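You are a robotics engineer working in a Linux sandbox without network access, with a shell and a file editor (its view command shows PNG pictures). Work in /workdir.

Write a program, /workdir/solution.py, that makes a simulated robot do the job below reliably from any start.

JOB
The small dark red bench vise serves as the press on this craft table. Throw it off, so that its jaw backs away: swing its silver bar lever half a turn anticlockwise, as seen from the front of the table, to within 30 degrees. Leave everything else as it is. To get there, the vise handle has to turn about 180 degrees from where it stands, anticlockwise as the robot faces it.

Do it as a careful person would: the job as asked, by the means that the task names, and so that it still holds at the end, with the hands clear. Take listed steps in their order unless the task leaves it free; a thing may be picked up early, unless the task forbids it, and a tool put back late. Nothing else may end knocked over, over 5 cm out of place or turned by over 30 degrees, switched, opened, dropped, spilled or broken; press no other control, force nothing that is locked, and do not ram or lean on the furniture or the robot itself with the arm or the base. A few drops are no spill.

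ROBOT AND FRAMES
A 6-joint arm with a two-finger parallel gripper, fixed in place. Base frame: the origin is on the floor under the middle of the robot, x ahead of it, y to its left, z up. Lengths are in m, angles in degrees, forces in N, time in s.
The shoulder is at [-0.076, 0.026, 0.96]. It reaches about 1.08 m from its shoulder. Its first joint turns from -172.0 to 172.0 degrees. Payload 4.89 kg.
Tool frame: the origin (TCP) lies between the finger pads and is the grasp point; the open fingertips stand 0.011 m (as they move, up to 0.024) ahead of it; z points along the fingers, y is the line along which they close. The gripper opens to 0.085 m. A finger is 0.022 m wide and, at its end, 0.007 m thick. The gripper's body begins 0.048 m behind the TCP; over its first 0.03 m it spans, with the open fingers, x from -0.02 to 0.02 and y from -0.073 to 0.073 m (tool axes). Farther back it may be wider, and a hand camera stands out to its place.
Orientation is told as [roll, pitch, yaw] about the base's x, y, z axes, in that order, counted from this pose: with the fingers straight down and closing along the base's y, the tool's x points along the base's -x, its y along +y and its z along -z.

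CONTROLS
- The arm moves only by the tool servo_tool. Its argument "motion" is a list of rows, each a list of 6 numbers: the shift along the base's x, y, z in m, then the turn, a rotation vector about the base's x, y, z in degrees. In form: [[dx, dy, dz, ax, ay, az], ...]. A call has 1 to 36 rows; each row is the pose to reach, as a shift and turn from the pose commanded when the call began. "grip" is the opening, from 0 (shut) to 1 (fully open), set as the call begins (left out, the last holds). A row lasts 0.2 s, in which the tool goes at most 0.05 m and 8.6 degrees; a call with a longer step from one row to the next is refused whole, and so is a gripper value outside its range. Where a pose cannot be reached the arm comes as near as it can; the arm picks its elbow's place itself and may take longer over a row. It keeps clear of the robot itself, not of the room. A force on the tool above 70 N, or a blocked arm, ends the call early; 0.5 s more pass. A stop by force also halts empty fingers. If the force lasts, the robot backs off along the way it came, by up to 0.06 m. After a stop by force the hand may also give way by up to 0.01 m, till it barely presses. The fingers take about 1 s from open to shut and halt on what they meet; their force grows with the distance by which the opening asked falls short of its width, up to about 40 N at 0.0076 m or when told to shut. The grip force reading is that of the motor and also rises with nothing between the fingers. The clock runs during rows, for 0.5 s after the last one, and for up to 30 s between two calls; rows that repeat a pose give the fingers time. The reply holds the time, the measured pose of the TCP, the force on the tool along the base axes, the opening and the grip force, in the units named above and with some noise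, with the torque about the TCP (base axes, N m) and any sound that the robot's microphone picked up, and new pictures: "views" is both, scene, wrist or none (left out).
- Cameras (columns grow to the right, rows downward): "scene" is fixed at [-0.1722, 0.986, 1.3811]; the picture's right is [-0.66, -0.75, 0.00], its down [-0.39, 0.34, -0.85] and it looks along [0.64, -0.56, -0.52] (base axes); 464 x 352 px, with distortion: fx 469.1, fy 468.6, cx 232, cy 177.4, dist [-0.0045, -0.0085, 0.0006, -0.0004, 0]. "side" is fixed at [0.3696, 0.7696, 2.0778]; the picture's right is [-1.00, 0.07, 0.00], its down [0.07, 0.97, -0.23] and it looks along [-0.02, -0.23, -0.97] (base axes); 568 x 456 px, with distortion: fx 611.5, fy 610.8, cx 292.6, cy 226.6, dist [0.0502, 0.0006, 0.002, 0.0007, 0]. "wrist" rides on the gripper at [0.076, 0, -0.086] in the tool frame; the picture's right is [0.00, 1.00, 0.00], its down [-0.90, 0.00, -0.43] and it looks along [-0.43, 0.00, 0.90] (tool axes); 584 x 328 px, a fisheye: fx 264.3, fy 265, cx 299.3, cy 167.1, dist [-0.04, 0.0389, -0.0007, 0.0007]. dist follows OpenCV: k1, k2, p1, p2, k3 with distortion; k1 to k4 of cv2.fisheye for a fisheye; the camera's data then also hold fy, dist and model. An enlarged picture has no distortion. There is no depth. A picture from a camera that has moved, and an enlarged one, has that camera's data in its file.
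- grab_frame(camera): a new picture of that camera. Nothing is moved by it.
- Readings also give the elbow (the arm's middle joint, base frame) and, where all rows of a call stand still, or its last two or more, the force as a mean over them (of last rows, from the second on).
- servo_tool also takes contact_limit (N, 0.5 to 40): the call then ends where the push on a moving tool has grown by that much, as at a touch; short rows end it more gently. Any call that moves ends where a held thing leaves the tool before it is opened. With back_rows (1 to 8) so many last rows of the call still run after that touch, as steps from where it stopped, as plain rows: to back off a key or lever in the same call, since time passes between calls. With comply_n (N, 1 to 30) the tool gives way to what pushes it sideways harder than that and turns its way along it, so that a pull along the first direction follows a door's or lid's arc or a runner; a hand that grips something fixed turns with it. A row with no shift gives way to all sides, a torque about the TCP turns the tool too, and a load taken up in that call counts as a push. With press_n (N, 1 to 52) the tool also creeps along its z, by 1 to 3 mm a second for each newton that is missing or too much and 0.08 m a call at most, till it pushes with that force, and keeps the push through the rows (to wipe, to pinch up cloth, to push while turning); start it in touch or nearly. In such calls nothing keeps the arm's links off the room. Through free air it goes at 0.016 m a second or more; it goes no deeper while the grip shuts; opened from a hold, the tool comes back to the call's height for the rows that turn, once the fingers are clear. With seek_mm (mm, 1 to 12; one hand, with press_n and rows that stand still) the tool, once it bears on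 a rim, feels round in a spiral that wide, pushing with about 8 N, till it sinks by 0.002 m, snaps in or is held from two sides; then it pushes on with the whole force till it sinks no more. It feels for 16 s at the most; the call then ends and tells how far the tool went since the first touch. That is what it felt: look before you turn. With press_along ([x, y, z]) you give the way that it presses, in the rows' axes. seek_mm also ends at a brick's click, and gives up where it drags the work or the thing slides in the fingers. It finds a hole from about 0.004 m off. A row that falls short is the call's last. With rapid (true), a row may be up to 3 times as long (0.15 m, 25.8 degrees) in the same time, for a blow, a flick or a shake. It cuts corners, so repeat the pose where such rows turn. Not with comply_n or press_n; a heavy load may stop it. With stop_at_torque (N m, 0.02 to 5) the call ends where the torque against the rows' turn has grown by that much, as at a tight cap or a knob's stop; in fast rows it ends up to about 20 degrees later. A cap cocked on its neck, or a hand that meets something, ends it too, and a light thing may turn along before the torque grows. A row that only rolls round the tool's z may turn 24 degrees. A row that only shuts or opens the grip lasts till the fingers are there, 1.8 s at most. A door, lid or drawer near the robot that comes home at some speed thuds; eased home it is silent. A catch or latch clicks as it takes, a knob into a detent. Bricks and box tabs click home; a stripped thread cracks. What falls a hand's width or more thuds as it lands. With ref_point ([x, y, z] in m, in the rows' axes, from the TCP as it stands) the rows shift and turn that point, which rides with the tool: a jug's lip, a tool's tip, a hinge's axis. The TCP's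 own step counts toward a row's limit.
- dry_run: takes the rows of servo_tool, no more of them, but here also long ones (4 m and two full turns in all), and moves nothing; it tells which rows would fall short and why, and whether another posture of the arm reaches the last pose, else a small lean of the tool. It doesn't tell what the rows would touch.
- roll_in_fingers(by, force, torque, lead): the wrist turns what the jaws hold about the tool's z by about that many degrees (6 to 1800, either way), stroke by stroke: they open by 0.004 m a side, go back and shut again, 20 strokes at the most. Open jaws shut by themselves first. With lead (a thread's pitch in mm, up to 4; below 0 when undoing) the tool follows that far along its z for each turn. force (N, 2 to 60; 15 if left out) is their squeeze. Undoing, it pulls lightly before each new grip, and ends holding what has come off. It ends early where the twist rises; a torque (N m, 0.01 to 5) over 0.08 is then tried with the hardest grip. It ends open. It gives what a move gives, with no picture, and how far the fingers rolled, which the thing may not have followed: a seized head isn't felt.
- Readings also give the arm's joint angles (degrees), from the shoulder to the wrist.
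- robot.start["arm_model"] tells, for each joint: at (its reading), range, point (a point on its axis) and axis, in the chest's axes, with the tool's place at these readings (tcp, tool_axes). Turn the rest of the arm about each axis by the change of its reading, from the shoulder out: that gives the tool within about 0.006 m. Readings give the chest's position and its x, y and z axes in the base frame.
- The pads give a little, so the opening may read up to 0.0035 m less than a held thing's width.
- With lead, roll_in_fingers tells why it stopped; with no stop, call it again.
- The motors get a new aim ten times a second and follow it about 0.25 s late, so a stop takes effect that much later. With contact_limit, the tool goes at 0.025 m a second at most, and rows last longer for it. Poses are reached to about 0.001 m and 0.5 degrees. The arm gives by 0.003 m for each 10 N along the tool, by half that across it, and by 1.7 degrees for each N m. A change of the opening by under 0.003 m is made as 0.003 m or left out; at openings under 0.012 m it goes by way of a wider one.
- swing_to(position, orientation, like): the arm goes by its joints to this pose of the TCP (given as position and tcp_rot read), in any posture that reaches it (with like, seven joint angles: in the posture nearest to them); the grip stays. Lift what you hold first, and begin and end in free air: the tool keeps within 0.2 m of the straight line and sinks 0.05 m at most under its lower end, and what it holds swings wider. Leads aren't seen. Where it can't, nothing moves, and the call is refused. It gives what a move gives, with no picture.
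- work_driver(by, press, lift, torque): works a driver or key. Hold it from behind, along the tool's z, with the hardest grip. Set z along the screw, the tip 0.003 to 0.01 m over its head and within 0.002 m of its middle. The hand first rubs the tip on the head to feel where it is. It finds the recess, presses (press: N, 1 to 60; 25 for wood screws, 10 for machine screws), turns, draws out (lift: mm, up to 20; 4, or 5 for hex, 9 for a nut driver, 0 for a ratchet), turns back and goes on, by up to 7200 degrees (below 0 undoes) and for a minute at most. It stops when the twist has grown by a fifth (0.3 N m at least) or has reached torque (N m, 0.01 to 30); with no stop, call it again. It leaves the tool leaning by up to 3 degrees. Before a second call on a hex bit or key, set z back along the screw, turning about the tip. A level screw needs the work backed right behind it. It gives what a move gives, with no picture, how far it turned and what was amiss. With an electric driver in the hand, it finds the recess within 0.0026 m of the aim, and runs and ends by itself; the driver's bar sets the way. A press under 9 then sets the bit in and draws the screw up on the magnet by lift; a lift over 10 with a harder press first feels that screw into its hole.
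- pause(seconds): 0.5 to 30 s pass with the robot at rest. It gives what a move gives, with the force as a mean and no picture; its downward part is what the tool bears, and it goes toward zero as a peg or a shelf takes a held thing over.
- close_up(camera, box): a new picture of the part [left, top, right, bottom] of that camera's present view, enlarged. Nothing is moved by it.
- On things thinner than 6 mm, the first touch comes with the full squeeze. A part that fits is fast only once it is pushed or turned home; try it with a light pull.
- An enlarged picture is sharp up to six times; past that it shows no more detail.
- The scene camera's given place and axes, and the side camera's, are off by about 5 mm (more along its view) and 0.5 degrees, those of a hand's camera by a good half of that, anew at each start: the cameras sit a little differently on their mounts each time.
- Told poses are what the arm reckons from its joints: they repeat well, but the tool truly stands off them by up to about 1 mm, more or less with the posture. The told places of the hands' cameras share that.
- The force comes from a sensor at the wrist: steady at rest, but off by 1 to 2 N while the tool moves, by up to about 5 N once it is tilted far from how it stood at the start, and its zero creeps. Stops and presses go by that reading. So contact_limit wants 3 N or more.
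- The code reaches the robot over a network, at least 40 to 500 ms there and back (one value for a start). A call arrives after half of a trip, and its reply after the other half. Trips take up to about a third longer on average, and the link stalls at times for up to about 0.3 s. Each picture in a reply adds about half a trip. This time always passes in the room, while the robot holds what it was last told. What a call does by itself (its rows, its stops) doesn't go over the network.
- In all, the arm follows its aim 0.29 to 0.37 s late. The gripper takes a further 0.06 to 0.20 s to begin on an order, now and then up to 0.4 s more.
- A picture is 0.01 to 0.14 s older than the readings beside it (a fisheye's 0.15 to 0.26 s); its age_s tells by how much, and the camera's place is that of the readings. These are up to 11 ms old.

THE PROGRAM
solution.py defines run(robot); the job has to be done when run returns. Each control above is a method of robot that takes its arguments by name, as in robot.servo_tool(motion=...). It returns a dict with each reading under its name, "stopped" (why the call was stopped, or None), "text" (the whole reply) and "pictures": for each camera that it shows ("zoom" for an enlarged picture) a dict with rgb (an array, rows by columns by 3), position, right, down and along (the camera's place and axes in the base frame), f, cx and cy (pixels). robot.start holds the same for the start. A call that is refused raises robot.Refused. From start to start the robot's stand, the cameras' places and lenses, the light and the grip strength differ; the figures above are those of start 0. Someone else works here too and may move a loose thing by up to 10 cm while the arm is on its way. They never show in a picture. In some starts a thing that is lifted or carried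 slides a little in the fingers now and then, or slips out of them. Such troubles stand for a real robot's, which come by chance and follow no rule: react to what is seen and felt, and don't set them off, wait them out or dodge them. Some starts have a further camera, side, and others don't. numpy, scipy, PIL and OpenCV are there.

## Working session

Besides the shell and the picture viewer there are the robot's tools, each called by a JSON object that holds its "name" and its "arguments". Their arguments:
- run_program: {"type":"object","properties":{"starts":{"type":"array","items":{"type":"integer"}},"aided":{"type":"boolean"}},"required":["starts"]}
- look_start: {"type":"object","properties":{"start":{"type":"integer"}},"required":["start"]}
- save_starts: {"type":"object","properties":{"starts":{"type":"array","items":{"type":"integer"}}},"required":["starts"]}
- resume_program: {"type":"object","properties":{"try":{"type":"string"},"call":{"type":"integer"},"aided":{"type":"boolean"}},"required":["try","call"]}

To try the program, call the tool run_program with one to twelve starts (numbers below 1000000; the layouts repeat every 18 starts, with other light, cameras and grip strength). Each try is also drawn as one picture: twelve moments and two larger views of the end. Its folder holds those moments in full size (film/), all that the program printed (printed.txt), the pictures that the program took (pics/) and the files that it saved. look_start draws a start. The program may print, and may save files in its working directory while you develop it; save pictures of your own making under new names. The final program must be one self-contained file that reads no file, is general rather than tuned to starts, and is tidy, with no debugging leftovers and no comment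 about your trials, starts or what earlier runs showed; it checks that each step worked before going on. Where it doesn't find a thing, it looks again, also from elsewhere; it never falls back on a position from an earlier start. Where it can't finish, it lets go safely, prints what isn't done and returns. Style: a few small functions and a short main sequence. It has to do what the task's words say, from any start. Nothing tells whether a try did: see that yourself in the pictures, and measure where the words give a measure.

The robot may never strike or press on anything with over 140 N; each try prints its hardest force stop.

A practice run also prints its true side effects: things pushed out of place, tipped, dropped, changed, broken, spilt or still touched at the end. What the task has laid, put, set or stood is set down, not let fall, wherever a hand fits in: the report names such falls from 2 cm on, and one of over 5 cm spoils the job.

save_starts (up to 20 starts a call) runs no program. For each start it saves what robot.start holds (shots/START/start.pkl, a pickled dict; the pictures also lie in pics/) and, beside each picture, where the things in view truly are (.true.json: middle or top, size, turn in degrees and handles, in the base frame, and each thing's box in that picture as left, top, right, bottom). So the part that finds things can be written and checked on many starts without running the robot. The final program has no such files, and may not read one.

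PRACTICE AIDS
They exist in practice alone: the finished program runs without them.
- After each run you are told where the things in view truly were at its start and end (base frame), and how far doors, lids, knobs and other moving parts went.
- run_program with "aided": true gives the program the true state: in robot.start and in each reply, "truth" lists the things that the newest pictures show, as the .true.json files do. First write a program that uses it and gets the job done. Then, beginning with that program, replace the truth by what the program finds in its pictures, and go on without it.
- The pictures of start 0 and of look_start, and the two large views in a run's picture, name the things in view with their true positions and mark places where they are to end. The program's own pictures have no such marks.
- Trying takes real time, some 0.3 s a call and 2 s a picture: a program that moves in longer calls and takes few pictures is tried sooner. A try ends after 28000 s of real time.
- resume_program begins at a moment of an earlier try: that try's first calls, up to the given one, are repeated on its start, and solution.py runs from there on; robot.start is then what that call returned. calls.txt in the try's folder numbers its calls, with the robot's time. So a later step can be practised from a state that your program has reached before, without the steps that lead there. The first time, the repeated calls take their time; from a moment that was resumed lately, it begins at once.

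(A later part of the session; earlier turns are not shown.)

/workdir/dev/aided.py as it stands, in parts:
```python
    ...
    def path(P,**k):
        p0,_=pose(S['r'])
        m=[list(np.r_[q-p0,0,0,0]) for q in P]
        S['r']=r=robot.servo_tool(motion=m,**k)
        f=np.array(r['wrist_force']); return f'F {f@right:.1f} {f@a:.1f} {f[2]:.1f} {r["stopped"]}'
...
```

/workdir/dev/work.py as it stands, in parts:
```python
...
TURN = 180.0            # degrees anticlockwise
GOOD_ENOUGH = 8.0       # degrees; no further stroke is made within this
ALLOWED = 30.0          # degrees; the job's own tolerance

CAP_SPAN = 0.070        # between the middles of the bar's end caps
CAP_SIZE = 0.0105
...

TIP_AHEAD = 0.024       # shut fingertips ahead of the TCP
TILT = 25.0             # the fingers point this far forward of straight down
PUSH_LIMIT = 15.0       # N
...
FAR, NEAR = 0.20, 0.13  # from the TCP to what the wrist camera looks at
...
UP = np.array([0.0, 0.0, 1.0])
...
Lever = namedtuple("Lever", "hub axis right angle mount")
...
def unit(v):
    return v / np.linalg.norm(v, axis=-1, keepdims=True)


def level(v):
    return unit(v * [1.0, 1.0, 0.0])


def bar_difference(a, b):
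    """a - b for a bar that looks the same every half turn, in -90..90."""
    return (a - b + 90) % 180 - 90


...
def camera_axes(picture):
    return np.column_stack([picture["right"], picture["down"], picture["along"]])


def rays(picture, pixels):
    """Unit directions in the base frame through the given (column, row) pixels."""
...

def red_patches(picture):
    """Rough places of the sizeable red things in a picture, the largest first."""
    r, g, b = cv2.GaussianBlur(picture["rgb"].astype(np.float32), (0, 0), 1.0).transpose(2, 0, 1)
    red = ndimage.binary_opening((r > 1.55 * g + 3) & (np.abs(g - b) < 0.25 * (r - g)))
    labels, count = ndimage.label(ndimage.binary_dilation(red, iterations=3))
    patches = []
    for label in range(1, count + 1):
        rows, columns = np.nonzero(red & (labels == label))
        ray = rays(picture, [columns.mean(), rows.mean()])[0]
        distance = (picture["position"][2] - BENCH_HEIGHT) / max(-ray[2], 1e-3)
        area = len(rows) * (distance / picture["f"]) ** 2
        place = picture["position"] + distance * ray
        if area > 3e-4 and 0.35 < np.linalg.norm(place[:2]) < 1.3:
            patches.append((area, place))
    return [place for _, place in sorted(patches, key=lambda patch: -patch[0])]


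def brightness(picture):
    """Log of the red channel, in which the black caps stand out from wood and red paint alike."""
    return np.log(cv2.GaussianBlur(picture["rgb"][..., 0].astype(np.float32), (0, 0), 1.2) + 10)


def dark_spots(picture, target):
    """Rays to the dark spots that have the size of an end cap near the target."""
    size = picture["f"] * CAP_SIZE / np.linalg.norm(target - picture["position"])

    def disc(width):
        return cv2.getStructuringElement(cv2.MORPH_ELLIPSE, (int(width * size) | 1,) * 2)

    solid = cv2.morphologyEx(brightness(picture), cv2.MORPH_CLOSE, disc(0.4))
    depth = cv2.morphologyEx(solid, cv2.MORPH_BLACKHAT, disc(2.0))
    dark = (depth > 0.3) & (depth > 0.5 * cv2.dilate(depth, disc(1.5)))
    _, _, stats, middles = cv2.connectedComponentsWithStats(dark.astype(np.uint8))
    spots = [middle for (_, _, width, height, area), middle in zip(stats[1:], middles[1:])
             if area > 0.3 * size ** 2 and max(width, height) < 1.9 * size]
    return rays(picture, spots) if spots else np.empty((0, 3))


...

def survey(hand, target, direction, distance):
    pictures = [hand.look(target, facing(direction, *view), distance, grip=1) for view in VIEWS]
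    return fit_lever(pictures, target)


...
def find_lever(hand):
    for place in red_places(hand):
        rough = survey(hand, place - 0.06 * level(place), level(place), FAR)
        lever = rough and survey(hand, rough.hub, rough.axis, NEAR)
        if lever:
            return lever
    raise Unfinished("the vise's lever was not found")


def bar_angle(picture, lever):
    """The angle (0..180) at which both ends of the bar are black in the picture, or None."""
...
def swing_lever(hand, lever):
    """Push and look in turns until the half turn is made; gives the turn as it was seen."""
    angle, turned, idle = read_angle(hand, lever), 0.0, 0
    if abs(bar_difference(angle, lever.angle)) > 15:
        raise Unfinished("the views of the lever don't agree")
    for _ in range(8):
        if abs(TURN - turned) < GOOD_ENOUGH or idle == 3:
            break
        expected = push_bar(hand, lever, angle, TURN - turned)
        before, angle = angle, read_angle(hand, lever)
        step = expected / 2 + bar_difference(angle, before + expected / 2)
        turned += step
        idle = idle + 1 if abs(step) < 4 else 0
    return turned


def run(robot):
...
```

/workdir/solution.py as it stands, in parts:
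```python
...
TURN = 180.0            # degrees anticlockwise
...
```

View /workdir/dev/b.png

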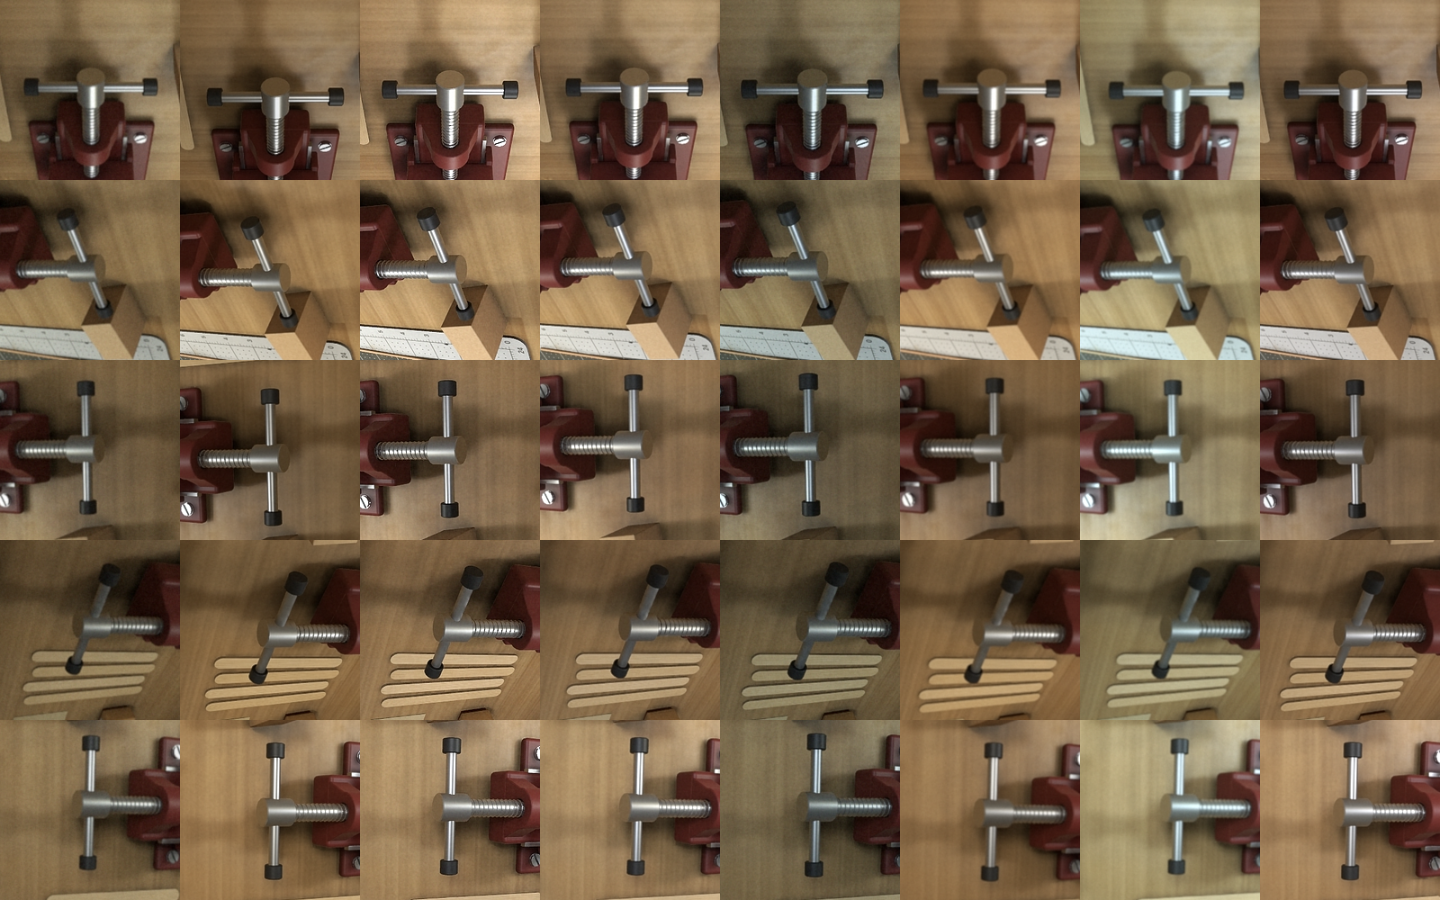

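```bash
cd /workdir; python3 - <<'EOF'
s=open('solution.py').read()
a=s.index('def brightness'); b=s.index('def survey')
s=s[:a]+'''def warmth(picture):
    """Log of a reddish brightness, in which black stands out from wood, shade and red paint alike."""
    rgb = cv2.GaussianBlur(picture["rgb"].astype(np.float32), (0, 0), 1.2)
    return np.log(np.maximum(rgb[..., 0] - KB * rgb[..., 2], 0) + 10)


def dark_spots(picture, target):
    """Rays to the black spots that have the size of an end cap near the target."""
    size = picture["f"] * CAP_SIZE / np.linalg.norm(target - picture["position"])

    def disc(width):
        return cv2.getStructuringElement(cv2.MORPH_ELLIPSE, (int(width * size) | 1,) * 2)

    solid = cv2.morphologyEx(warmth(picture), cv2.MORPH_CLOSE, disc(KC))
    depth = cv2.morphologyEx(solid, cv2.MORPH_BLACKHAT, disc(2.0))
    dark = (depth > 0.3) & (depth > KT * cv2.dilate(depth, disc(1.5)))
    count, labels, stats, middles = cv2.connectedComponentsWithStats(dark.astype(np.uint8))
    wood = np.median(picture["rgb"], axis=(0, 1)) + 1
    spots = []
    for label in range(1, count):
        _, _, width, height, area = stats[label]
        if area > 0.3 * size ** 2 and max(width, height) < 1.9 * size:
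            red, _, blue = picture["rgb"][labels == label].mean(axis=0) / wood
            if red < blue:
                spots.append(middles[label])
    return rays(picture, spots) if spots else np.empty((0, 3))


def triangulate(sightings, mount_prior):
    """Points from their lists of (picture, ray), together with the camera's offset on its mount.

    mount_prior is how firmly that offset is held to zero. Also gives by how much each ray misses.
    """
    unknowns = 3 * len(sightings) + 3
    left, right = [mount_prior * np.eye(unknowns)[-3:]], [np.zeros(3)]
    for index, seen in enumerate(sightings):
        for picture, ray in seen:
            across = np.eye(3) - np.outer(ray, ray)
            block = np.zeros((3, unknowns))
            block[:, 3 * index:3 * index + 3] = across
            block[:, -3:] = -across @ camera_axes(picture)
            left.append(block)
            right.append(across @ picture["position"])
    left, right = np.vstack(left), np.concatenate(right)
    solution = np.linalg.lstsq(left, right, rcond=None)[0]
    misses = np.linalg.norm((left @ solution - right).reshape(-1, 3)[1:], axis=1)
    return solution[:-3].reshape(-1, 3), solution[-3:], misses


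def matched_spots(pictures, target):
    """Groups of (picture, ray) that meet in one black spot near the target, from three views or more."""
    spots = [dark_spots(picture, target) for picture in pictures]
    groups = set()
    for i, j in combinations(range(len(pictures)), 2):
        for first, second in product(spots[i], spots[j]):
            (point,), _, misses = triangulate([[(pictures[i], first), (pictures[j], second)]], 10.0)
            if misses.max() > 0.006 or np.linalg.norm(point - target) > 0.2:
                continue
            gaps = [np.linalg.norm(np.cross(seen, point - picture["position"]), axis=1)
                    for picture, seen in zip(pictures, spots)]
            groups.add(tuple((k, gap.argmin()) for k, gap in enumerate(gaps) if np.any(gap < 0.012)))
    return [[(pictures[k], spots[k][n]) for k, n in group] for group in groups if len(group) >= 3]


def fit_caps(first, second):
    """triangulate for two spots, leaving out stray rays while each keeps three."""
    while True:
        caps, mount, misses = triangulate([first, second], 0.2)
        worst = misses.argmax()
        if misses[worst] < 0.0015 or len(first if worst < len(first) else second) == 3:
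            return caps, mount, misses
        first, second = ([ray for k, ray in enumerate(seen, offset) if k != worst]
                         for seen, offset in ((first, 0), (second, len(first))))


def fit_lever(pictures, target):
    """The lever as two black spots a bar's length apart in front of a red body, or None."""
    reds = [place for picture in pictures for place in red_patches(picture)[:1]]
    fits = []
    for pair in combinations(matched_spots(pictures, target), 2):
        caps, mount, misses = fit_caps(*pair)
        hub, bar = caps.mean(axis=0), caps[0] - caps[1]
        body = [place for place in reds if 0.05 < np.linalg.norm(place - hub) < 0.18]
        if not body or misses.max() > 0.002 or abs(np.linalg.norm(bar) - CAP_SPAN) > 0.003:
            continue
        inward, bar = level(np.mean(body, axis=0) - hub), unit(bar)
        if abs(inward @ bar) > 0.4:
            continue
        axis = level(inward - (inward @ bar) * bar)
        right = np.cross(axis, UP)
        angle = np.degrees(np.arctan2(bar @ UP, bar @ right))
        fits.append((len(misses), -misses.mean(), Lever(hub, axis, right, angle, mount)))
    global FITS; FITS = fits
    return max(fits, key=lambda fit: fit[:2])[2] if fits else None


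'''+s[b:]
s=s.replace('brightness(picture)','warmth(picture)').replace('UP = np','KB,KC,KT=0.4,0.4,0.5\nUP = np')
open('dev/work.py','w').write(s)
EOF
cat > dev/stress.py <<'EOF'
import sys,pickle,glob,time,numpy as np,cv2
sys.path.insert(0,'dev'); import work as S
np.set_printoptions(precision=1,suppress=True)
Ls=[pickle.load(open(f,'rb')) for f in sorted(glob.glob('runs/008_*/log.pkl'))]
def spoil(pics,rng):
    gain=rng.uniform(.55,1.5)*np.exp(rng.uniform(-.13,.13,3)); bl=rng.uniform(.3,2); nz=rng.uniform(0,7); gam=rng.uniform(.8,1.25)
    return [dict(p,rgb=np.clip(255*(cv2.GaussianBlur(p['rgb'].astype(np.float32),(0,0),bl)/255)**gam*gain+rng.normal(0,nz,p['rgb'].shape),0,255).astype(np.uint8)) for p in pics]
def test(n):
  for bad in (0,1):
    rng=np.random.default_rng(0);E=[];N=[];none=0;wrong=0;M=[]
    for L in Ls:
      for tag,aim in (('far',L['aim']),('near',L['hub'])):
        for _ in range(n if bad else 1):
          lv=S.fit_lever(spoil(L[tag],rng) if bad else L[tag],aim)
          if lv is None: none+=1; continue
          e=(lv.hub-L['hub'])*1e3; E.append([e@[.707,.707,0],e@[.707,-.707,0],e[2],np.degrees(np.arctan2(lv.axis[1],lv.axis[0]))-45,S.bar_difference(lv.angle,0)])
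          b=max(S.FITS,key=lambda f:f[:2]); N.append(b[0]); M.append(-b[1]*1e3); wrong+=any(np.linalg.norm(f[2].hub-L['hub'])>.006 for f in S.FITS)
    E=np.array(E); print('  spoiled' if bad else '  clean  ','none',none,'rivals',wrong,'rays',np.bincount(N)[6:],'miss %.2f'%np.mean(M),'mean',E.mean(0),'max',np.abs(E).max(0),flush=True)
if __name__=='__main__':
  for k in ((0,.4,.5),(.4,.4,.5),(.6,.4,.5),(.4,.4,.6),(.4,.6,.6),(.3,.6,.55)):
    S.KB,S.KC,S.KT=k; print(k); test(3)
EOF
time python3 dev/stress.py
```

```text
(0, 0.4, 0.5)
  clean   none 2 rivals 2 rays [0 0 7 7] miss 0.42 mean [ 0.3  0.2 -0.3  0.7 -0.8] max [2.  1.6 1.1 1.5 1.6]
  spoiled none 7 rivals 5 rays [ 0  0 21 20] miss 0.42 mean [ 0.3  0.2 -0.2  0.7 -0.8] max [1.9 1.6 1.3 1.7 1.8]
(0.4, 0.4, 0.5)
  clean   none 2 rivals 2 rays [0 0 1 4 9] miss 0.36 mean [ 0.2  0.   0.4  0.8 -1.3] max [1.7 1.5 1.8 1.3 1.7]
  spoiled none 5 rivals 12 rays [ 3  0  4 12 24] miss 0.42 mean [ 2.1  0.4  9.1  1.9 -2.2] max [ 49.3  42.8 141.5  43.4  31.5]
(0.6, 0.4, 0.5)
  clean   none 2 rivals 4 rays [ 1  0  1  1 11] miss 0.42 mean [-3.   0.5  7.2  0.2 -0. ] max [39.7  5.3 84.6 14.6 37.7]
  spoiled none 7 rivals 17 rays [ 2  0  2  6 31] miss 0.38 mean [ 0.6 -0.6  5.7  0.6 -3.9] max [ 39.4  19.8 132.7  12.5  79.2]
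(0.4, 0.4, 0.6)
  clean   none 1 rivals 5 rays [ 1  0  0  2 12] miss 0.45 mean [ 0.5  1.8  8.1  3.  -2.1] max [  8.   26.1 114.1  33.2  15.4]
  spoiled none 3 rivals 14 rays [ 2  2  0  6 35] miss 0.44 mean [ 7.3  2.1  5.9  7.  -4.5] max [ 92.9  42.8 129.   80.4  39.9]
(0.4, 0.6, 0.6)
  clean   none 0 rivals 9 rays [ 1  1  1  1 12] miss 0.47 mean [-0.4  1.   1.5  1.1 -3.2] max [ 7.7 20.2 15.4 17.9 55.9]
  spoiled none 2 rivals 31 rays [ 0  2  4 10 30] miss 0.47 mean [1.7 0.1 2.6 1.7 0. ] max [92.7 16.4 38.3 80.4 39.6]
(0.3, 0.6, 0.55)
  clean   none 0 rivals 7 rays [ 1  1  1 11  2] miss 0.45 mean [ 6.1  2.3  2.5  6.7 -7. ] max [92.2 19.8 38.9 77.4 55.4]
  spoiled none 2 rivals 22 rays [ 0  4  5 29  8] miss 0.45 mean [ 3.8  0.5  3.1  3.3 -0.6] max [92.5 16.2 39.  79.8 39.9]
real	6m25.960s
user	5m45.222s
sys	0m6.787s
```

```bash
cd /workdir; cat > dev/why.py <<'EOF'
import sys; sys.path.insert(0,'dev')
from stress import *
from itertools import combinations
from scipy import ndimage
np.set_printoptions(precision=2,suppress=True)
S.KB,S.KC,S.KT=.4,.4,.5
def silver(pictures,caps,mount):
    out=[]
    pts=np.linspace(caps[0],caps[1],21)[3:-3]
    for p in pictures:
        seen=(pts-p['position'])@S.camera_axes(p)-mount
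        u=p['cx']+p['f']*seen[:,0]/seen[:,2]; v=p['cy']+p['f']*seen[:,1]/seen[:,2]
        im=cv2.GaussianBlur(p['rgb'].astype(np.float32),(0,0),1.2); wood=np.median(im,axis=(0,1))
        r,b=(ndimage.map_coordinates(im[...,k]/wood[k],[v,u],order=1,mode='nearest')+.02 for k in (0,2))
        out.append(np.log(b/r))
    o=np.median(out,0); return np.array([np.mean(out),o.min(),np.percentile(o,25)])
rng=np.random.default_rng(0)
for L in Ls:
  for tag,aim in (('far',L['aim']),('near',L['hub'])):
    pics=L[tag]
    G=S.matched_spots(pics,aim); best=None; riv=[]
    for pair in combinations(G,2):
        caps,mount,m=S.fit_caps(*pair); sp=np.linalg.norm(caps[0]-caps[1])
        if abs(sp-.07)>.006 or m.max()>.003: continue
        if np.linalg.norm(caps.mean(0)-L['hub'])<.005:
            if best is None or len(m)>best[0]: best=(len(m),round(sp*1e3,1),round(m.max()*1e3,1),silver(pics,caps,mount))
        else: riv.append((len(m),silver(pics,caps,mount)))
    reds=[np.linalg.norm(q-L['hub']).round(2) for p in pics for q in S.red_patches(p)[:1]]
    print(tag,len(G),best,np.array(reds),'rivals',len(riv),max(riv,key=lambda r:r[1][2]) if riv else '')
EOF
python3 dev/why.py | sed 's/np.float64//g;s/array//g'
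```

```text
far 47 (10, (66.3), (0.7), ([0.52, 0.42, 0.49], dtype=float32)) [0.1 0.1 0.1 0.1 0.1] rivals 10 (6, ([0.39, 0.41, 0.44], dtype=float32))
near 59 (10, (66.2), (0.7), ([0.52, 0.44, 0.5 ], dtype=float32)) [0.1 0.1 0.1 0.1 0.1] rivals 9 (6, ([0.24, 0.  , 0.17], dtype=float32))
far 54 (9, (68.1), (0.8), ([0.5 , 0.43, 0.49], dtype=float32)) [0.11 0.11 0.1  0.12 0.1 ] rivals 6 (6, ([0.48, 0.3 , 0.44], dtype=float32))
near 45 (10, (68.5), (0.7), ([0.51, 0.42, 0.51], dtype=float32)) [0.11 0.11 0.1  0.12 0.1 ] rivals 7 (6, ([0.28, 0.18, 0.22], dtype=float32))
far 42 (10, (68.0), (0.9), ([0.5 , 0.44, 0.48], dtype=float32)) [0.1  0.1  0.1  0.11 0.1 ] rivals 5 (6, ([0.41, 0.45, 0.49], dtype=float32))
near 41 (10, (68.0), (0.7), ([0.5 , 0.37, 0.49], dtype=float32)) [0.1  0.1  0.1  0.11 0.1 ] rivals 2 (6, ([0.14, 0.02, 0.13], dtype=float32))
far 40 (9, (67.9), (0.6), ([0.51, 0.44, 0.47], dtype=float32)) [0.1  0.1  0.09 0.12 0.1 ] rivals 3 (6, ([0.26, 0.05, 0.29], dtype=float32))
near 39 (10, (67.9), (0.7), ([0.52, 0.41, 0.47], dtype=float32)) [0.1  0.1  0.1  0.11 0.1 ] rivals 7 (6, ([0.31, 0.01, 0.27], dtype=float32))
far 32 (9, (69.9), (1.2), ([0.5 , 0.42, 0.49], dtype=float32)) [0.11 0.11 0.11 0.11 0.11] rivals 0 
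near 30 (10, (70.8), (0.7), ([0.53, 0.41, 0.49], dtype=float32)) [0.1  0.11 0.1  0.11 0.1 ] rivals 4 (6, ([ 0.14, -0.07, -0.05], dtype=float32))
far 33 (8, (68.3), (0.3), ([0.51, 0.43, 0.5 ], dtype=float32)) [0.11 0.1  0.1  0.11 0.1 ] rivals 2 (6, ([ 0.11, -0.53,  0.16], dtype=float32))
near 43 (10, (68.9), (0.9), ([0.52, 0.42, 0.51], dtype=float32)) [0.11 0.1  0.1  0.11 0.1 ] rivals 9 (6, ([0.21, 0.01, 0.04], dtype=float32))
far 66 (9, (67.0), (0.5), ([0.48, 0.4 , 0.46], dtype=float32)) [0.1  0.09 0.09 0.11 0.1 ] rivals 15 (6, ([0.46, 0.4 , 0.44], dtype=float32))
near 63 (10, (67.2), (0.6), ([0.48, 0.41, 0.47], dtype=float32)) [0.1  0.1  0.1  0.12 0.1 ] rivals 29 (6, ([0.22, 0.01, 0.22], dtype=float32))
far 67 (10, (68.4), (0.5), ([0.5 , 0.44, 0.48], dtype=float32)) [0.1  0.1  0.1  0.11 0.1 ] rivals 4 (6, ([ 0.3 , -0.12,  0.18], dtype=float32))
near 32 (10, (68.7), (0.7), ([0.51, 0.42, 0.5 ], dtype=float32)) [0.1  0.1  0.1  0.11 0.1 ] rivals 10 (6, ([ 0.15, -0.2 , -0.01], dtype=float32))
```

```bash
cd /workdir; python3 - <<'EOF'
s=open('dev/work.py').read()
s=s.replace('KB,KC,KT=0.4,0.4,0.5\n','').replace('KB *','0.4 *').replace('disc(KC)','disc(0.4)').replace('KT *','0.5 *')
s=s.replace('CAP_SPAN = 0.070','CAP_SPAN = 0.068').replace('GOOD_ENOUGH = 8.0 ','GOOD_ENOUGH = 10.0')
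s=s.replace('''    """Groups of (picture, ray) that meet in one black spot near the target, from three views or more."""''','''    """The black spots near the target that three views or more agree on: (place, [(picture, ray)])."""''')
s=s.replace("groups = set()","groups = {}")
s=s.replace('''            groups.add(tuple((k, gap.argmin()) for k, gap in enumerate(gaps) if np.any(gap < 0.012)))
    return [[(pictures[k], spots[k][n]) for k, n in group] for group in groups if len(group) >= 3]''','''            groups[tuple((k, gap.argmin()) for k, gap in enumerate(gaps) if np.any(gap < 0.012))] = point
    return [(point, [(pictures[k], spots[k][n]) for k, n in group])
            for group, point in groups.items() if len(group) >= 3]''')
s=s.replace('''    for pair in combinations(matched_spots(pictures, target), 2):
        caps, mount, misses = fit_caps(*pair)
''','''    for (here, first), (there, second) in combinations(matched_spots(pictures, target), 2):
        if np.linalg.norm(here - there) > 2 * CAP_SPAN:
            continue
        caps, mount, misses = fit_caps(first, second)
''')
s=s.replace("if not body or misses.max() > 0.002 or abs(np.linalg.norm(bar) - CAP_SPAN) > 0.003:","if not body or len(misses) < 8 or misses.max() > 0.002 or abs(np.linalg.norm(bar) - CAP_SPAN) > 0.005:")
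s=s.replace('''        if lever:
            return lever''','''        if lever and np.linalg.norm(lever.hub - rough.hub) < 0.01:
            return lever''')
s=s.replace('''        idle = idle + 1 if abs(step) < 4 else 0
''','''        idle = idle + 1 if abs(step) < 4 else 0
        if 0 < idle < 3:
            lever = survey(hand, lever.hub, lever.axis, NEAR) or lever
''')
open('dev/work.py','w').write(s)
EOF
cat > dev/ang.py <<'EOF'
import sys; sys.path.insert(0,'dev')
from stress import *
rng=np.random.default_rng(1)
a=np.array([.7071,.7071,0])
for s in (0,4,16):
    L=[l for l,f in zip(Ls,sorted(glob.glob('runs/008_*/log.pkl'))) if f'start{s}/' in f][0]
    lv=S.fit_lever(L['near'],L['hub'])
    for e in pickle.load(open(f'runs/007_start{s}/log.pkl','rb')):
        if e['tag']!='angle': continue
        r=[S.bar_angle(p,lv._replace(hub=lv.hub+rng.normal(0,.0007,3))) for _ in range(12) for p in spoil([e['pic']],rng)]
        x=S.bar_angle(e['pic'],lv)
        print(s,e['now'],x,'none',sum(v is None for v in r),np.array([S.bar_difference(v,-e['now'][0]) for v in r if v is not None]))
test(4)
EOF
time python3 dev/ang.py
```

```text
0 [0.0] -0.5 none 0 [-1.5  0.5  1.  -2.5  0.5  0.   1.5 -1.  -0.5 -1.5 -2.   1. ]
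0 [-54.6] 55.0 none 0 [-0.1 -1.1 -2.6  0.4  0.9  0.4 -1.6  0.4  0.9  0.4  0.4  0.9]
0 [-143.9] 140.5 none 0 [-5.4 -5.4 -2.9 -5.4 -3.4 -3.4 -2.9 -1.9 -2.4 -3.9 -1.9 -4.4]
0 [-179.7] 0.5 none 0 [ 0.3 -0.2 -1.2  2.3  0.8 -1.7  1.8  0.8 -0.7 -1.2  1.8  2.3]
4 [0.0] -0.5 none 0 [ 0.5 -1.5  0.5  1.   1.   1.   0.5 -1.5  1.5 -1.5 -2.  -1. ]
4 [-54.2] 54.5 none 0 [-0.2  0.3  1.9  0.3  0.3 -1.2  1.3  1.8 -0.2 -0.7 -1.2 -2.2]
4 [-147.8] 144.5 none 0 [-4.3 -5.3 -1.3 -5.3 -2.8 -2.3 -3.8 -2.3 -4.3 -6.3 -4.8 -1.8]
4 [-179.9] 1.0 none 0 [1.6 6.6 3.1 1.6 1.6 1.1 1.6 0.6 1.1 3.6 0.6 1.6]
16 [0.0] 0.5 none 0 [-0.5  0.  -1.5 -2.  -1.   1.   1.5 -1.5  0.5 -0.5  0.  -1. ]
16 [-51.9] 52.0 none 0 [ 0.6 -2.4 -0.9 -0.9  0.1 -0.9  0.6  0.6 -1.4  1.1 -0.9 -0.4]
16 [-145.8] 144.5 none 0 [-6.3 -0.8 -0.3 -5.  -0.8 -1.8 -0.3 -6.8 -2.2 -1.3 -1.3 -3.8]
16 [-182.6] 3.5 none 1 [-1.1 -0.6  1.9  4.4  1.9  2.4  0.4  2.9  1.4  1.4  3.4]
  clean   none 0 rivals 1 rays [ 0  0  1  4 11] miss 0.36 mean [ 0.3 -0.2  0.3  0.8 -1.4] max [1.8 1.9 1.8 1.3 1.8]
  spoiled none 5 rivals 0 rays [ 0  0  3 22 34] miss 0.37 mean [ 0.4 -0.1  0.2  0.8 -1.3] max [1.9 1.9 1.6 1.4 2.2]
real	1m11.948s
user	1m3.751s
sys	0m0.928s
```

```bash
cd /workdir; cat > dev/why2.py <<'EOF'
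import sys; sys.path.insert(0,'dev')
from stress import *
for L in Ls:
  for tag,aim in (('far',L['aim']),('near',L['hub'])):
    t=time.time();S.fit_lever(L[tag],aim)
    for f in S.FITS:
        if np.linalg.norm(f[2].hub-L['hub'])>.006: print(tag,f[0],f[1],(f[2].hub-L['hub'])*1e3,f[2].angle,f[2].mount*1e3,time.time()-t)
rng=np.random.default_rng(0)
for L in Ls:
  for tag,aim in (('far',L['aim']),('near',L['hub'])):
    for _ in range(4):
      P=spoil(L[tag],rng)
      if S.fit_lever(P,aim) is None:
        right=np.array([.7071,-.7071,0])
        seen=[[int(any(np.linalg.norm(np.cross(r,L['hub']+s*.034*right-p['position']))<.006 for r in S.dark_spots(p,aim))) for p in P] for s in (1,-1)]
        print(tag,np.median(P[0]['rgb'],axis=(0,1)),seen,[np.linalg.norm(q-L['hub']).round(2) for p in P for q in S.red_patches(p)[:1]])
print([np.median(L['near'][0]['rgb'],axis=(0,1)) for L in Ls])
EOF
python3 dev/why2.py | sed 's/np.float64//g;s/array//g'
```

```text
far 8 -0.0012180564100435554 [ -6.1  20.6 -27.2] 120.24918803322954 [ 0.3 -0.6  0.9] 0.716010332107544
far 8 -0.0011771132984863975 [ 18.3  -3.2 -28.2] 53.84327049452286 [ 0.4 -0.6  0.8] 0.7163972854614258
near [190. 158.  93.] [[1, 1, 1, 1, 1], [1, 1, 1, 1, 1]] []
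far [97. 94. 62.] [[1, 1, 1, 1, 1], [1, 1, 1, 1, 1]] []
near [ 99. 100.  62.] [[1, 1, 1, 1, 1], [1, 1, 1, 1, 1]] []
near [85. 93. 65.] [[1, 1, 1, 1, 1], [1, 1, 1, 1, 1]] []
far [123. 120.  76.] [[1, 1, 1, 1, 1], [1, 1, 1, 1, 1]] []
[([121.,  99.,  70.]), ([118.,  92.,  62.]), ([162., 130.,  94.]), ([136., 110.,  80.]), ([106.,  92.,  68.]), ([131., 102.,  70.]), ([143., 130.,  96.]), ([130., 103.,  74.])]
```

```bash
cd /workdir; python3 - <<'EOF'
s=open('dev/work.py').read()
s=s.replace('''def red_patches(picture):
    """Rough places of the sizeable red things in a picture, the largest first."""
    r, g, b = cv2.GaussianBlur(picture["rgb"].astype(np.float32), (0, 0), 1.0).transpose(2, 0, 1)
    red = ndimage.binary_opening((r > 1.55 * g + 3) & (np.abs(g - b) < 0.25 * (r - g)))
''','''def is_red(rgb):
    r, g, b = rgb.transpose(2, 0, 1)
    return ndimage.binary_opening((r > 1.55 * g + 3) & (np.abs(g - b) < 0.25 * (r - g)))


def red_patches(picture):
    """Rough places of the sizeable red things in a picture, the largest first."""
    rgb = cv2.GaussianBlur(picture["rgb"].astype(np.float32), (0, 0), 1.0)
    usual = np.median(rgb, axis=(0, 1)) + 1
    red = is_red(rgb) | is_red(rgb * np.clip(WOOD * usual[1] / usual, 0.8, 1.25))
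''')
s=s.replace('''
TIP_AHEAD''','''WOOD = np.array([1.25, 1.0, 0.7])   # the table's hue, against which a colour cast is taken out

TIP_AHEAD''',1)
s=s.replace("misses.max() > 0.002 or","misses.mean() > 0.0009 or")
open('dev/work.py','w').write(s)
EOF
cat > dev/coarse.py <<'EOF'
import sys; sys.path.insert(0,'dev')
from stress import *
import json
rng=np.random.default_rng(0)
for bad in (0,1,1):
  E=[]
  for d in sorted(glob.glob('shots/*')):
    s=pickle.load(open(d+'/start.pkl','rb'))
    t=[x for x in json.load(open(d+'/pics/000_scene.true.json'))['things'] if x['name']=='vise handle'][0]
    hub=np.array(t['pivot'])-0.0523*np.array([.7071,.7071,0])
    for c in ('scene','side'):
        p=s['pictures'][c]; p=spoil([p],rng)[0] if bad else p
        P=S.red_patches(p); e=np.linalg.norm(P[0]-0.06*S.level(P[0])-hub) if P else 9
        E.append(e)
        if e>.12: print(bad,d,c,round(e,2))
  print(bad,np.percentile(E,[50,90,99,100])*100)
test(4)
EOF
python3 dev/coarse.py; python3 dev/why2.py | head -5
```

```text
0 [4.5 6.3 8.  9. ]
1 shots/100 side 0.53
1 shots/117 side 0.57
1 shots/2019 scene 0.52
1 [ 4.4  6.5 52.5 56.7]
1 shots/112 side 0.49
1 shots/117 side 0.51
1 shots/2018 side 0.54
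1 shots/500033 side 0.49
1 shots/8 scene 0.39
1 [ 4.5  6.9 49.9 53.9]
  clean   none 0 rivals 0 rays [ 0  0  1  4 11] miss 0.36 mean [ 0.3 -0.2  0.3  0.8 -1.4] max [1.8 1.9 1.8 1.3 1.8]
  spoiled none 0 rivals 2 rays [ 0  0  3 23 38] miss 0.37 mean [ 0.4 -0.1  0.2  0.8 -1.3] max [1.9 1.9 1.6 1.4 2.2]
[array([121.,  99.,  70.]), array([118.,  92.,  62.]), array([162., 130.,  94.]), array([136., 110.,  80.]), array([106.,  92.,  68.]), array([131., 102.,  70.]), array([143., 130.,  96.]), array([130., 103.,  74.])]
```

```bash
cd /workdir; grep -v 'global FITS' dev/work.py > solution.py; python3 -m py_compile solution.py; awk 'length>115' solution.py; wc -l solution.py
```

```text
361 solution.py
```

{"name": "run_program", "arguments": {"starts": [3001,3002,3003,3004,3005,3006]}}

```text
start 3001: the program ran to its end; ended at 93 s after 44 calls; force stops 0; side effects: none; picture: runs/009_start3001/film.png
truly, at the start (base frame, m): vise handle middle [0.751, 0.708, 0.824], turned to 0.0 degrees (shut -1440.0, open 3720.0)
truly, at the end (base frame, m): vise handle middle [0.749, 0.707, 0.824], turned to -179.5 degrees (shut -1440.0, open 3720.0); wooden block middle [0.689, 0.753, 0.8], turned -35.0 degrees; vise jaw middle [0.802, 0.759, 0.824], slid to -0.0015 (shut 0.031, open -0.012); craft stick middle [0.817, 0.675, 0.781], turned 43.0 degrees; craft stick middle [0.831, 0.667, 0.781], turned 44.0 degrees; wooden cube middle [0.821, 0.779, 0.822], turned -45.0 degrees; craft stick middle [0.839, 0.653, 0.781], turned 46.0 degrees; craft stick middle [0.853, 0.644, 0.781], turned 47.0 degrees; blank card tag middle [0.877, 0.573, 0.78], turned -42.0 degrees; rubber stamp middle [0.919, 0.636, 0.818], turned -40.0 degrees; short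 dowel middle [0.7, 0.873, 0.784], turned 41.0 degrees; short dowel middle [0.682, 0.882, 0.784], turned 44.0 degrees; short dowel middle [0.663, 0.892, 0.784], turned 47.0 degrees; wooden disc middle [0.571, 0.897, 0.785], turned -45.0 degrees; sanding disc middle [1.037, 0.711, 0.86], turned to 0.0 degrees (shut 0.0, open 360.0); ink pad middle [1.029, 0.52, 0.788], turned -45.0 degrees
truly, parts that move: vise handle turns from -1440 (shut) to 3720 (open) degrees: 0 at the start, -179.5 to 0 on the way, -179.5 at the end; vise jaw slides from 31 (shut) to -12 (open) mm: 0 at the start, -1.5 to 0 on the way, -1.5 at the end; sanding disc turns from 0 (shut) to 360 (open) degrees: 0 at the start, 0 to 0 on the way, 0 at the end
Done: the lever turned 181 degrees anticlockwise.

start 3002: the program ran to its end; ended at 95 s after 44 calls; force stops 0; side effects: none; picture: runs/009_start3002/film.png
truly, at the start (base frame, m): vise handle middle [0.75, 0.638, 0.824], turned to 0.0 degrees (shut -1440.0, open 3720.0); wooden block middle [0.689, 0.683, 0.8], turned -35.0 degrees
truly, at the end (base frame, m): vise handle middle [0.749, 0.637, 0.824], turned to -178.8 degrees (shut -1440.0, open 3720.0); wooden block middle [0.689, 0.683, 0.8], turned -35.0 degrees; vise jaw middle [0.801, 0.689, 0.824], slid to -0.0015 (shut 0.031, open -0.012); craft stick middle [0.816, 0.605, 0.781], turned 43.0 degrees; craft stick middle [0.831, 0.596, 0.781], turned 45.0 degrees; wooden cube middle [0.821, 0.708, 0.822], turned -45.0 degrees; craft stick middle [0.839, 0.582, 0.781], turned 46.0 degrees; craft stick middle [0.853, 0.574, 0.781], turned 48.0 degrees; blank card tag middle [0.877, 0.502, 0.78], turned -42.0 degrees; rubber stamp middle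 [0.919, 0.566, 0.818], turned -40.0 degrees; short dowel middle [0.7, 0.802, 0.784], turned 41.0 degrees; short dowel middle [0.681, 0.812, 0.784], turned 44.0 degrees; short dowel middle [0.663, 0.822, 0.784], turned 47.0 degrees; wooden disc middle [0.571, 0.826, 0.785], turned -45.0 degrees; sanding disc middle [1.036, 0.641, 0.86], turned to 0.0 degrees (shut 0.0, open 360.0); ink pad middle [1.028, 0.449, 0.788], turned -45.0 degrees
truly, parts that move: vise handle turns from -1440 (shut) to 3720 (open) degrees: 0 at the start, -178.8 to 0 on the way, -178.8 at the end; vise jaw slides from 31 (shut) to -12 (open) mm: 0 at the start, -1.5 to 0 on the way, -1.5 at the end; sanding disc turns from 0 (shut) to 360 (open) degrees: 0 at the start, 0 to 0 on the way, 0 at the end; turntable plate turns from 0 (shut) to 360 (open) degrees: -0 at the start, -0 to -0 on the way, -0 at the end
Done: the lever turned 180 degrees anticlockwise.

start 3003: the program ran to its end; ended at 113 s after 44 calls; force stops 0; side effects: none; picture: runs/009_start3003/film.png
truly, at the start (base frame, m): vise handle middle [0.751, 0.708, 0.824], turned to 0.0 degrees (shut -1440.0, open 3720.0)
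truly, at the end (base frame, m): vise handle middle [0.75, 0.707, 0.824], turned to -179.1 degrees (shut -1440.0, open 3720.0); wooden block middle [0.689, 0.753, 0.8], turned -35.0 degrees; vise jaw middle [0.802, 0.759, 0.824], slid to -0.0015 (shut 0.031, open -0.012); craft stick middle [0.817, 0.675, 0.781], turned 43.0 degrees; craft stick middle [0.831, 0.667, 0.781], turned 44.0 degrees; wooden cube middle [0.821, 0.779, 0.822], turned -45.0 degrees; craft stick middle [0.839, 0.653, 0.781], turned 46.0 degrees; craft stick middle [0.853, 0.644, 0.781], turned 47.0 degrees; blank card tag middle [0.877, 0.573, 0.78], turned -42.0 degrees; rubber stamp middle [0.919, 0.636, 0.818], turned -40.0 degrees; short dowel middle [0.7, 0.873, 0.784], turned 41.0 degrees; short dowel middle [0.682, 0.882, 0.784], turned 44.0 degrees; short dowel middle [0.663, 0.892, 0.784], turned 47.0 degrees; wooden disc middle [0.571, 0.897, 0.785], turned -45.0 degrees; sanding disc middle [1.037, 0.711, 0.86], turned to 0.0 degrees (shut 0.0, open 360.0); ink pad middle [1.029, 0.52, 0.788], turned -45.0 degrees
truly, parts that move: vise handle turns from -1440 (shut) to 3720 (open) degrees: 0 at the start, -179.1 to 0 on the way, -179.1 at the end; vise jaw slides from 31 (shut) to -12 (open) mm: 0 at the start, -1.5 to 0 on the way, -1.5 at the end; turntable plate turns from 0 (shut) to 360 (open) degrees: -0 at the start, -0 to -0 on the way, -0 at the end; sanding disc turns from 0 (shut) to 360 (open) degrees: 0 at the start, 0 to 0 on the way, 0 at the end
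Done: the lever turned 182 degrees anticlockwise.

start 3004: the program ran to its end; ended at 94 s after 44 calls; force stops 0; side effects: none; picture: runs/009_start3004/film.png
truly, at the start (base frame, m): vise handle middle [0.751, 0.637, 0.824], turned to 0.0 degrees (shut -1440.0, open 3720.0)
truly, at the end (base frame, m): vise handle middle [0.749, 0.636, 0.824], turned to -179.4 degrees (shut -1440.0, open 3720.0); wooden block middle [0.689, 0.682, 0.8], turned -35.0 degrees; vise jaw middle [0.802, 0.688, 0.824], slid to -0.0015 (shut 0.031, open -0.012); craft stick middle [0.817, 0.605, 0.781], turned 43.0 degrees; craft stick middle [0.831, 0.596, 0.781], turned 44.0 degrees; wooden cube middle [0.821, 0.708, 0.822], turned -45.0 degrees; craft stick middle [0.839, 0.582, 0.781], turned 46.0 degrees; craft stick middle [0.853, 0.573, 0.781], turned 47.0 degrees; blank card tag middle [0.877, 0.502, 0.78], turned -42.0 degrees; rubber stamp middle [0.919, 0.566, 0.818], turned -40.0 degrees; short dowel middle [0.7, 0.802, 0.784], turned 41.0 degrees; short dowel middle [0.682, 0.812, 0.784], turned 44.0 degrees; short dowel middle [0.663, 0.822, 0.784], turned 47.0 degrees; wooden disc middle [0.571, 0.826, 0.785], turned -45.0 degrees; sanding disc middle [1.037, 0.641, 0.86], turned to 0.0 degrees (shut 0.0, open 360.0); ink pad middle [1.029, 0.449, 0.788], turned -45.0 degrees
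truly, parts that move: vise handle turns from -1440 (shut) to 3720 (open) degrees: 0 at the start, -179.4 to 0 on the way, -179.4 at the end; vise jaw slides from 31 (shut) to -12 (open) mm: 0 at the start, -1.5 to 0 on the way, -1.5 at the end; sanding disc turns from 0 (shut) to 360 (open) degrees: 0 at the start, 0 to 0 on the way, 0 at the end; turntable plate turns from 0 (shut) to 360 (open) degrees: -0 at the start, -0 to -0 on the way, -0 at the end
Done: the lever turned 180 degrees anticlockwise.

start 3005: the program ran to its end; ended at 93 s after 44 calls; force stops 0; side effects: none; picture: runs/009_start3005/film.png
truly, at the start (base frame, m): vise handle middle [0.751, 0.637, 0.824], turned to 0.0 degrees (shut -1440.0, open 3720.0)
truly, at the end (base frame, m): vise handle middle [0.75, 0.636, 0.824], turned to -178.8 degrees (shut -1440.0, open 3720.0); wooden block middle [0.689, 0.682, 0.8], turned -35.0 degrees; vise jaw middle [0.802, 0.688, 0.824], slid to -0.0015 (shut 0.031, open -0.012); craft stick middle [0.817, 0.605, 0.781], turned 43.0 degrees; craft stick middle [0.831, 0.596, 0.781], turned 44.0 degrees; wooden cube middle [0.821, 0.708, 0.822], turned -45.0 degrees; craft stick middle [0.839, 0.582, 0.781], turned 46.0 degrees; craft stick middle [0.853, 0.573, 0.781], turned 47.0 degrees; blank card tag middle [0.877, 0.502, 0.78], turned -42.0 degrees; rubber stamp middle [0.919, 0.566, 0.818], turned -40.0 degrees; short dowel middle [0.7, 0.802, 0.784], turned 41.0 degrees; short dowel middle [0.682, 0.812, 0.784], turned 44.0 degrees; short dowel middle [0.663, 0.822, 0.784], turned 47.0 degrees; wooden disc middle [0.571, 0.826, 0.785], turned -45.0 degrees; sanding disc middle [1.037, 0.641, 0.86], turned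 to 0.0 degrees (shut 0.0, open 360.0); ink pad middle [1.029, 0.449, 0.788], turned -45.0 degrees
truly, parts that move: vise handle turns from -1440 (shut) to 3720 (open) degrees: 0 at the start, -178.8 to 0 on the way, -178.8 at the end; vise jaw slides from 31 (shut) to -12 (open) mm: 0 at the start, -1.5 to 0 on the way, -1.5 at the end; sanding disc turns from 0 (shut) to 360 (open) degrees: 0 at the start, 0 to 0 on the way, 0 at the end; turntable plate turns from 0 (shut) to 360 (open) degrees: -0 at the start, -0 to -0 on the way, -0 at the end
Done: the lever turned 180 degrees anticlockwise.

start 3006: the program ran to its end; ended at 97 s after 44 calls; force stops 0; side effects: none; picture: runs/009_start3006/film.png
truly, at the start (base frame, m): vise handle middle [0.68, 0.638, 0.824], turned to 0.0 degrees (shut -1440.0, open 3720.0)
truly, at the end (base frame, m): vise handle middle [0.679, 0.637, 0.824], turned to -179.6 degrees (shut -1440.0, open 3720.0); wooden block middle [0.618, 0.683, 0.8], turned -35.0 degrees; vise jaw middle [0.731, 0.689, 0.824], slid to -0.0015 (shut 0.031, open -0.012); craft stick middle [0.746, 0.605, 0.781], turned 43.0 degrees; craft stick middle [0.76, 0.596, 0.781], turned 45.0 degrees; wooden cube middle [0.75, 0.708, 0.822], turned -45.0 degrees; craft stick middle [0.768, 0.582, 0.781], turned 46.0 degrees; craft stick middle [0.783, 0.574, 0.781], turned 48.0 degrees; blank card tag middle [0.806, 0.502, 0.78], turned -42.0 degrees; rubber stamp middle [0.848, 0.566, 0.818], turned -40.0 degrees; short dowel middle [0.629, 0.802, 0.784], turned 41.0 degrees; short dowel middle [0.611, 0.812, 0.784], turned 44.0 degrees; short dowel middle [0.592, 0.822, 0.784], turned 47.0 degrees; wooden disc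 middle [0.5, 0.826, 0.785], turned -45.0 degrees; sanding disc middle [0.966, 0.641, 0.86], turned to 0.0 degrees (shut 0.0, open 360.0); ink pad middle [0.958, 0.449, 0.788], turned -45.0 degrees
truly, parts that move: vise handle turns from -1440 (shut) to 3720 (open) degrees: 0 at the start, -179.6 to 0 on the way, -179.6 at the end; vise jaw slides from 31 (shut) to -12 (open) mm: 0 at the start, -1.5 to 0 on the way, -1.5 at the end; sanding disc turns from 0 (shut) to 360 (open) degrees: 0 at the start, 0 to 0 on the way, 0 at the end
Done: the lever turned 181 degrees anticlockwise.
```

View /workdir/runs/009_start3003/film.png

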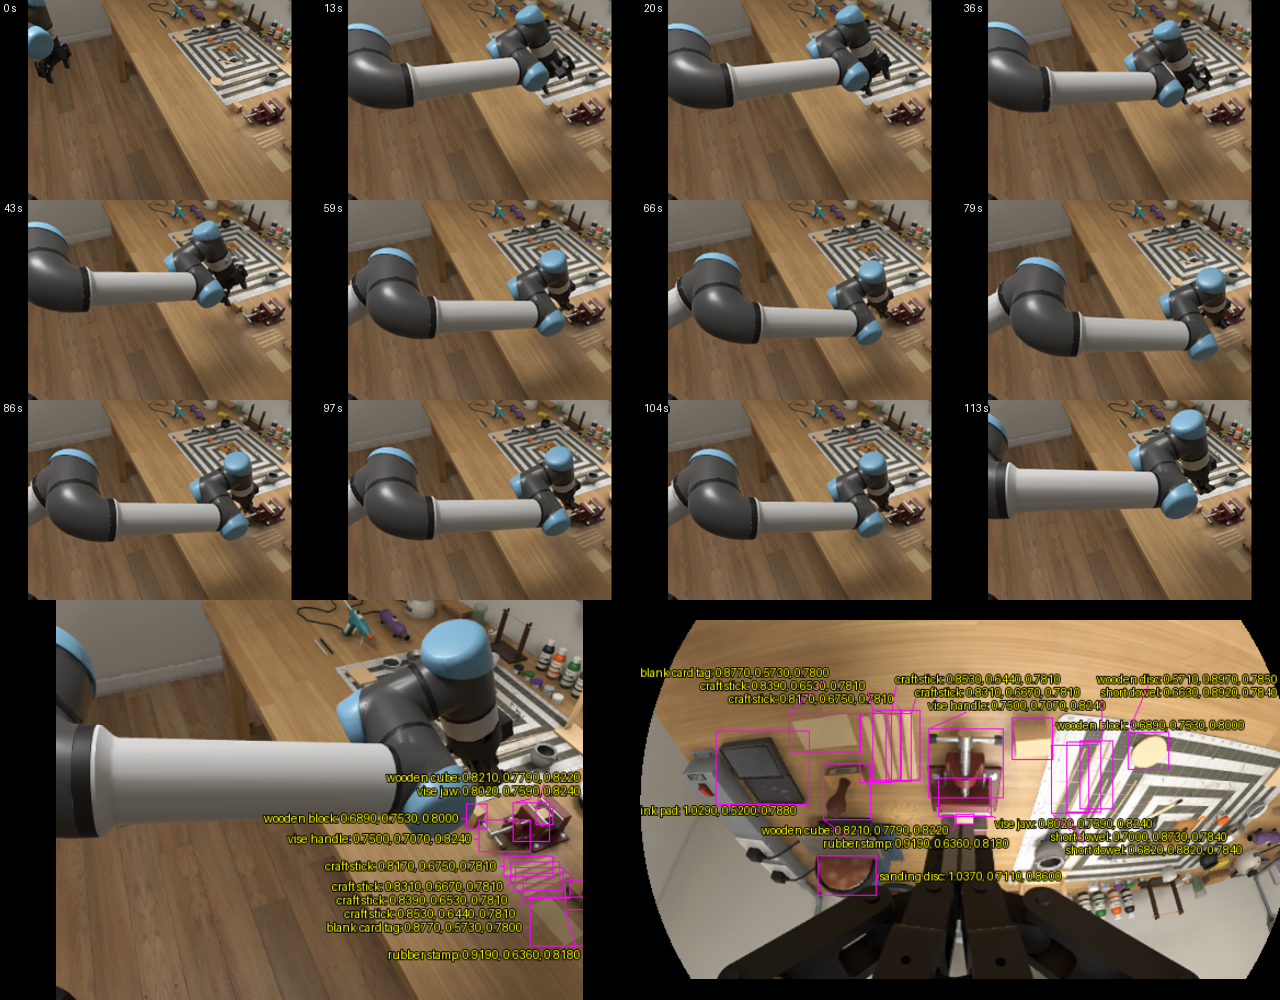

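```bash
cd /workdir; cp solution.py dev/v1.py; cut -c1-60 runs/009_start3003/calls.txt | tail -24 | tr '\n' ';'
```

```text
21 52.0 s servo_tool;22 52.4 s close_up;23 54.6 s servo_tool;24 58.6 s servo_tool;25 65.7 s servo_tool;26 67.5 s servo_tool;27 69.7 s servo_tool;28 71.6 s servo_tool;29 72.2 s close_up;30 74.3 s servo_tool;31 78.5 s servo_tool;32 85.6 s servo_tool;33 87.4 s servo_tool;34 89.3 s servo_tool;35 91.2 s servo_tool;36 91.7 s close_up;37 93.8 s servo_tool;38 97.0 s servo_tool;39 104.2 s servo_tool;40 105.9 s servo_tool;41 107.8 s servo_tool;42 109.7 s servo_tool;43 110.2 s close_up;44 112.5 s servo_tool;
```

```bash
cd /workdir; cp dev/v1.py solution.py; cat >> solution.py <<'EOF'


_run, _survey, _push, _read, _places = run, survey, push_bar, read_angle, red_places
def survey(hand, target, direction, distance):
    lv = _survey(hand, target, direction, distance)
    print('survey', target.round(3), distance, None if lv is None else (lv.hub.round(4), round(lv.angle, 1)))
    return lv
def read_angle(hand, lever):
    a = _read(hand, lever); print('  angle', a); return a
def run(robot):
    global red_places, push_bar, TURN
    t = [x for x in robot.start['truth'] if x['name'] == 'vise handle'][0]
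    piv = np.array(t['pivot']); layout = (piv[0] > .75) + (piv[1] > .7)
    robot.start['pictures'].pop('scene'); robot.start['pictures'].pop('side', None)
    def red_places(hand):
        if layout == 0:
            yield piv + [0.43, -0.17, -0.024]
            yield piv + [0.266, -0.017, -0.024]
        yield from _places(hand)
    n = [0]
    def push_bar(hand, lever, angle, wanted):
        n[0] += 1
        if layout == 1 and n[0] == 2: lever = lever._replace(hub=lever.hub + [0, 0, 0.035])
        if layout == 2 and n[0] == 3: wanted += 28
        e = _push(hand, lever, angle, wanted); print('  push', round(angle), round(wanted), 'expected', round(e)); return e
    _run(robot)
EOF
```

```text
(no output)
```

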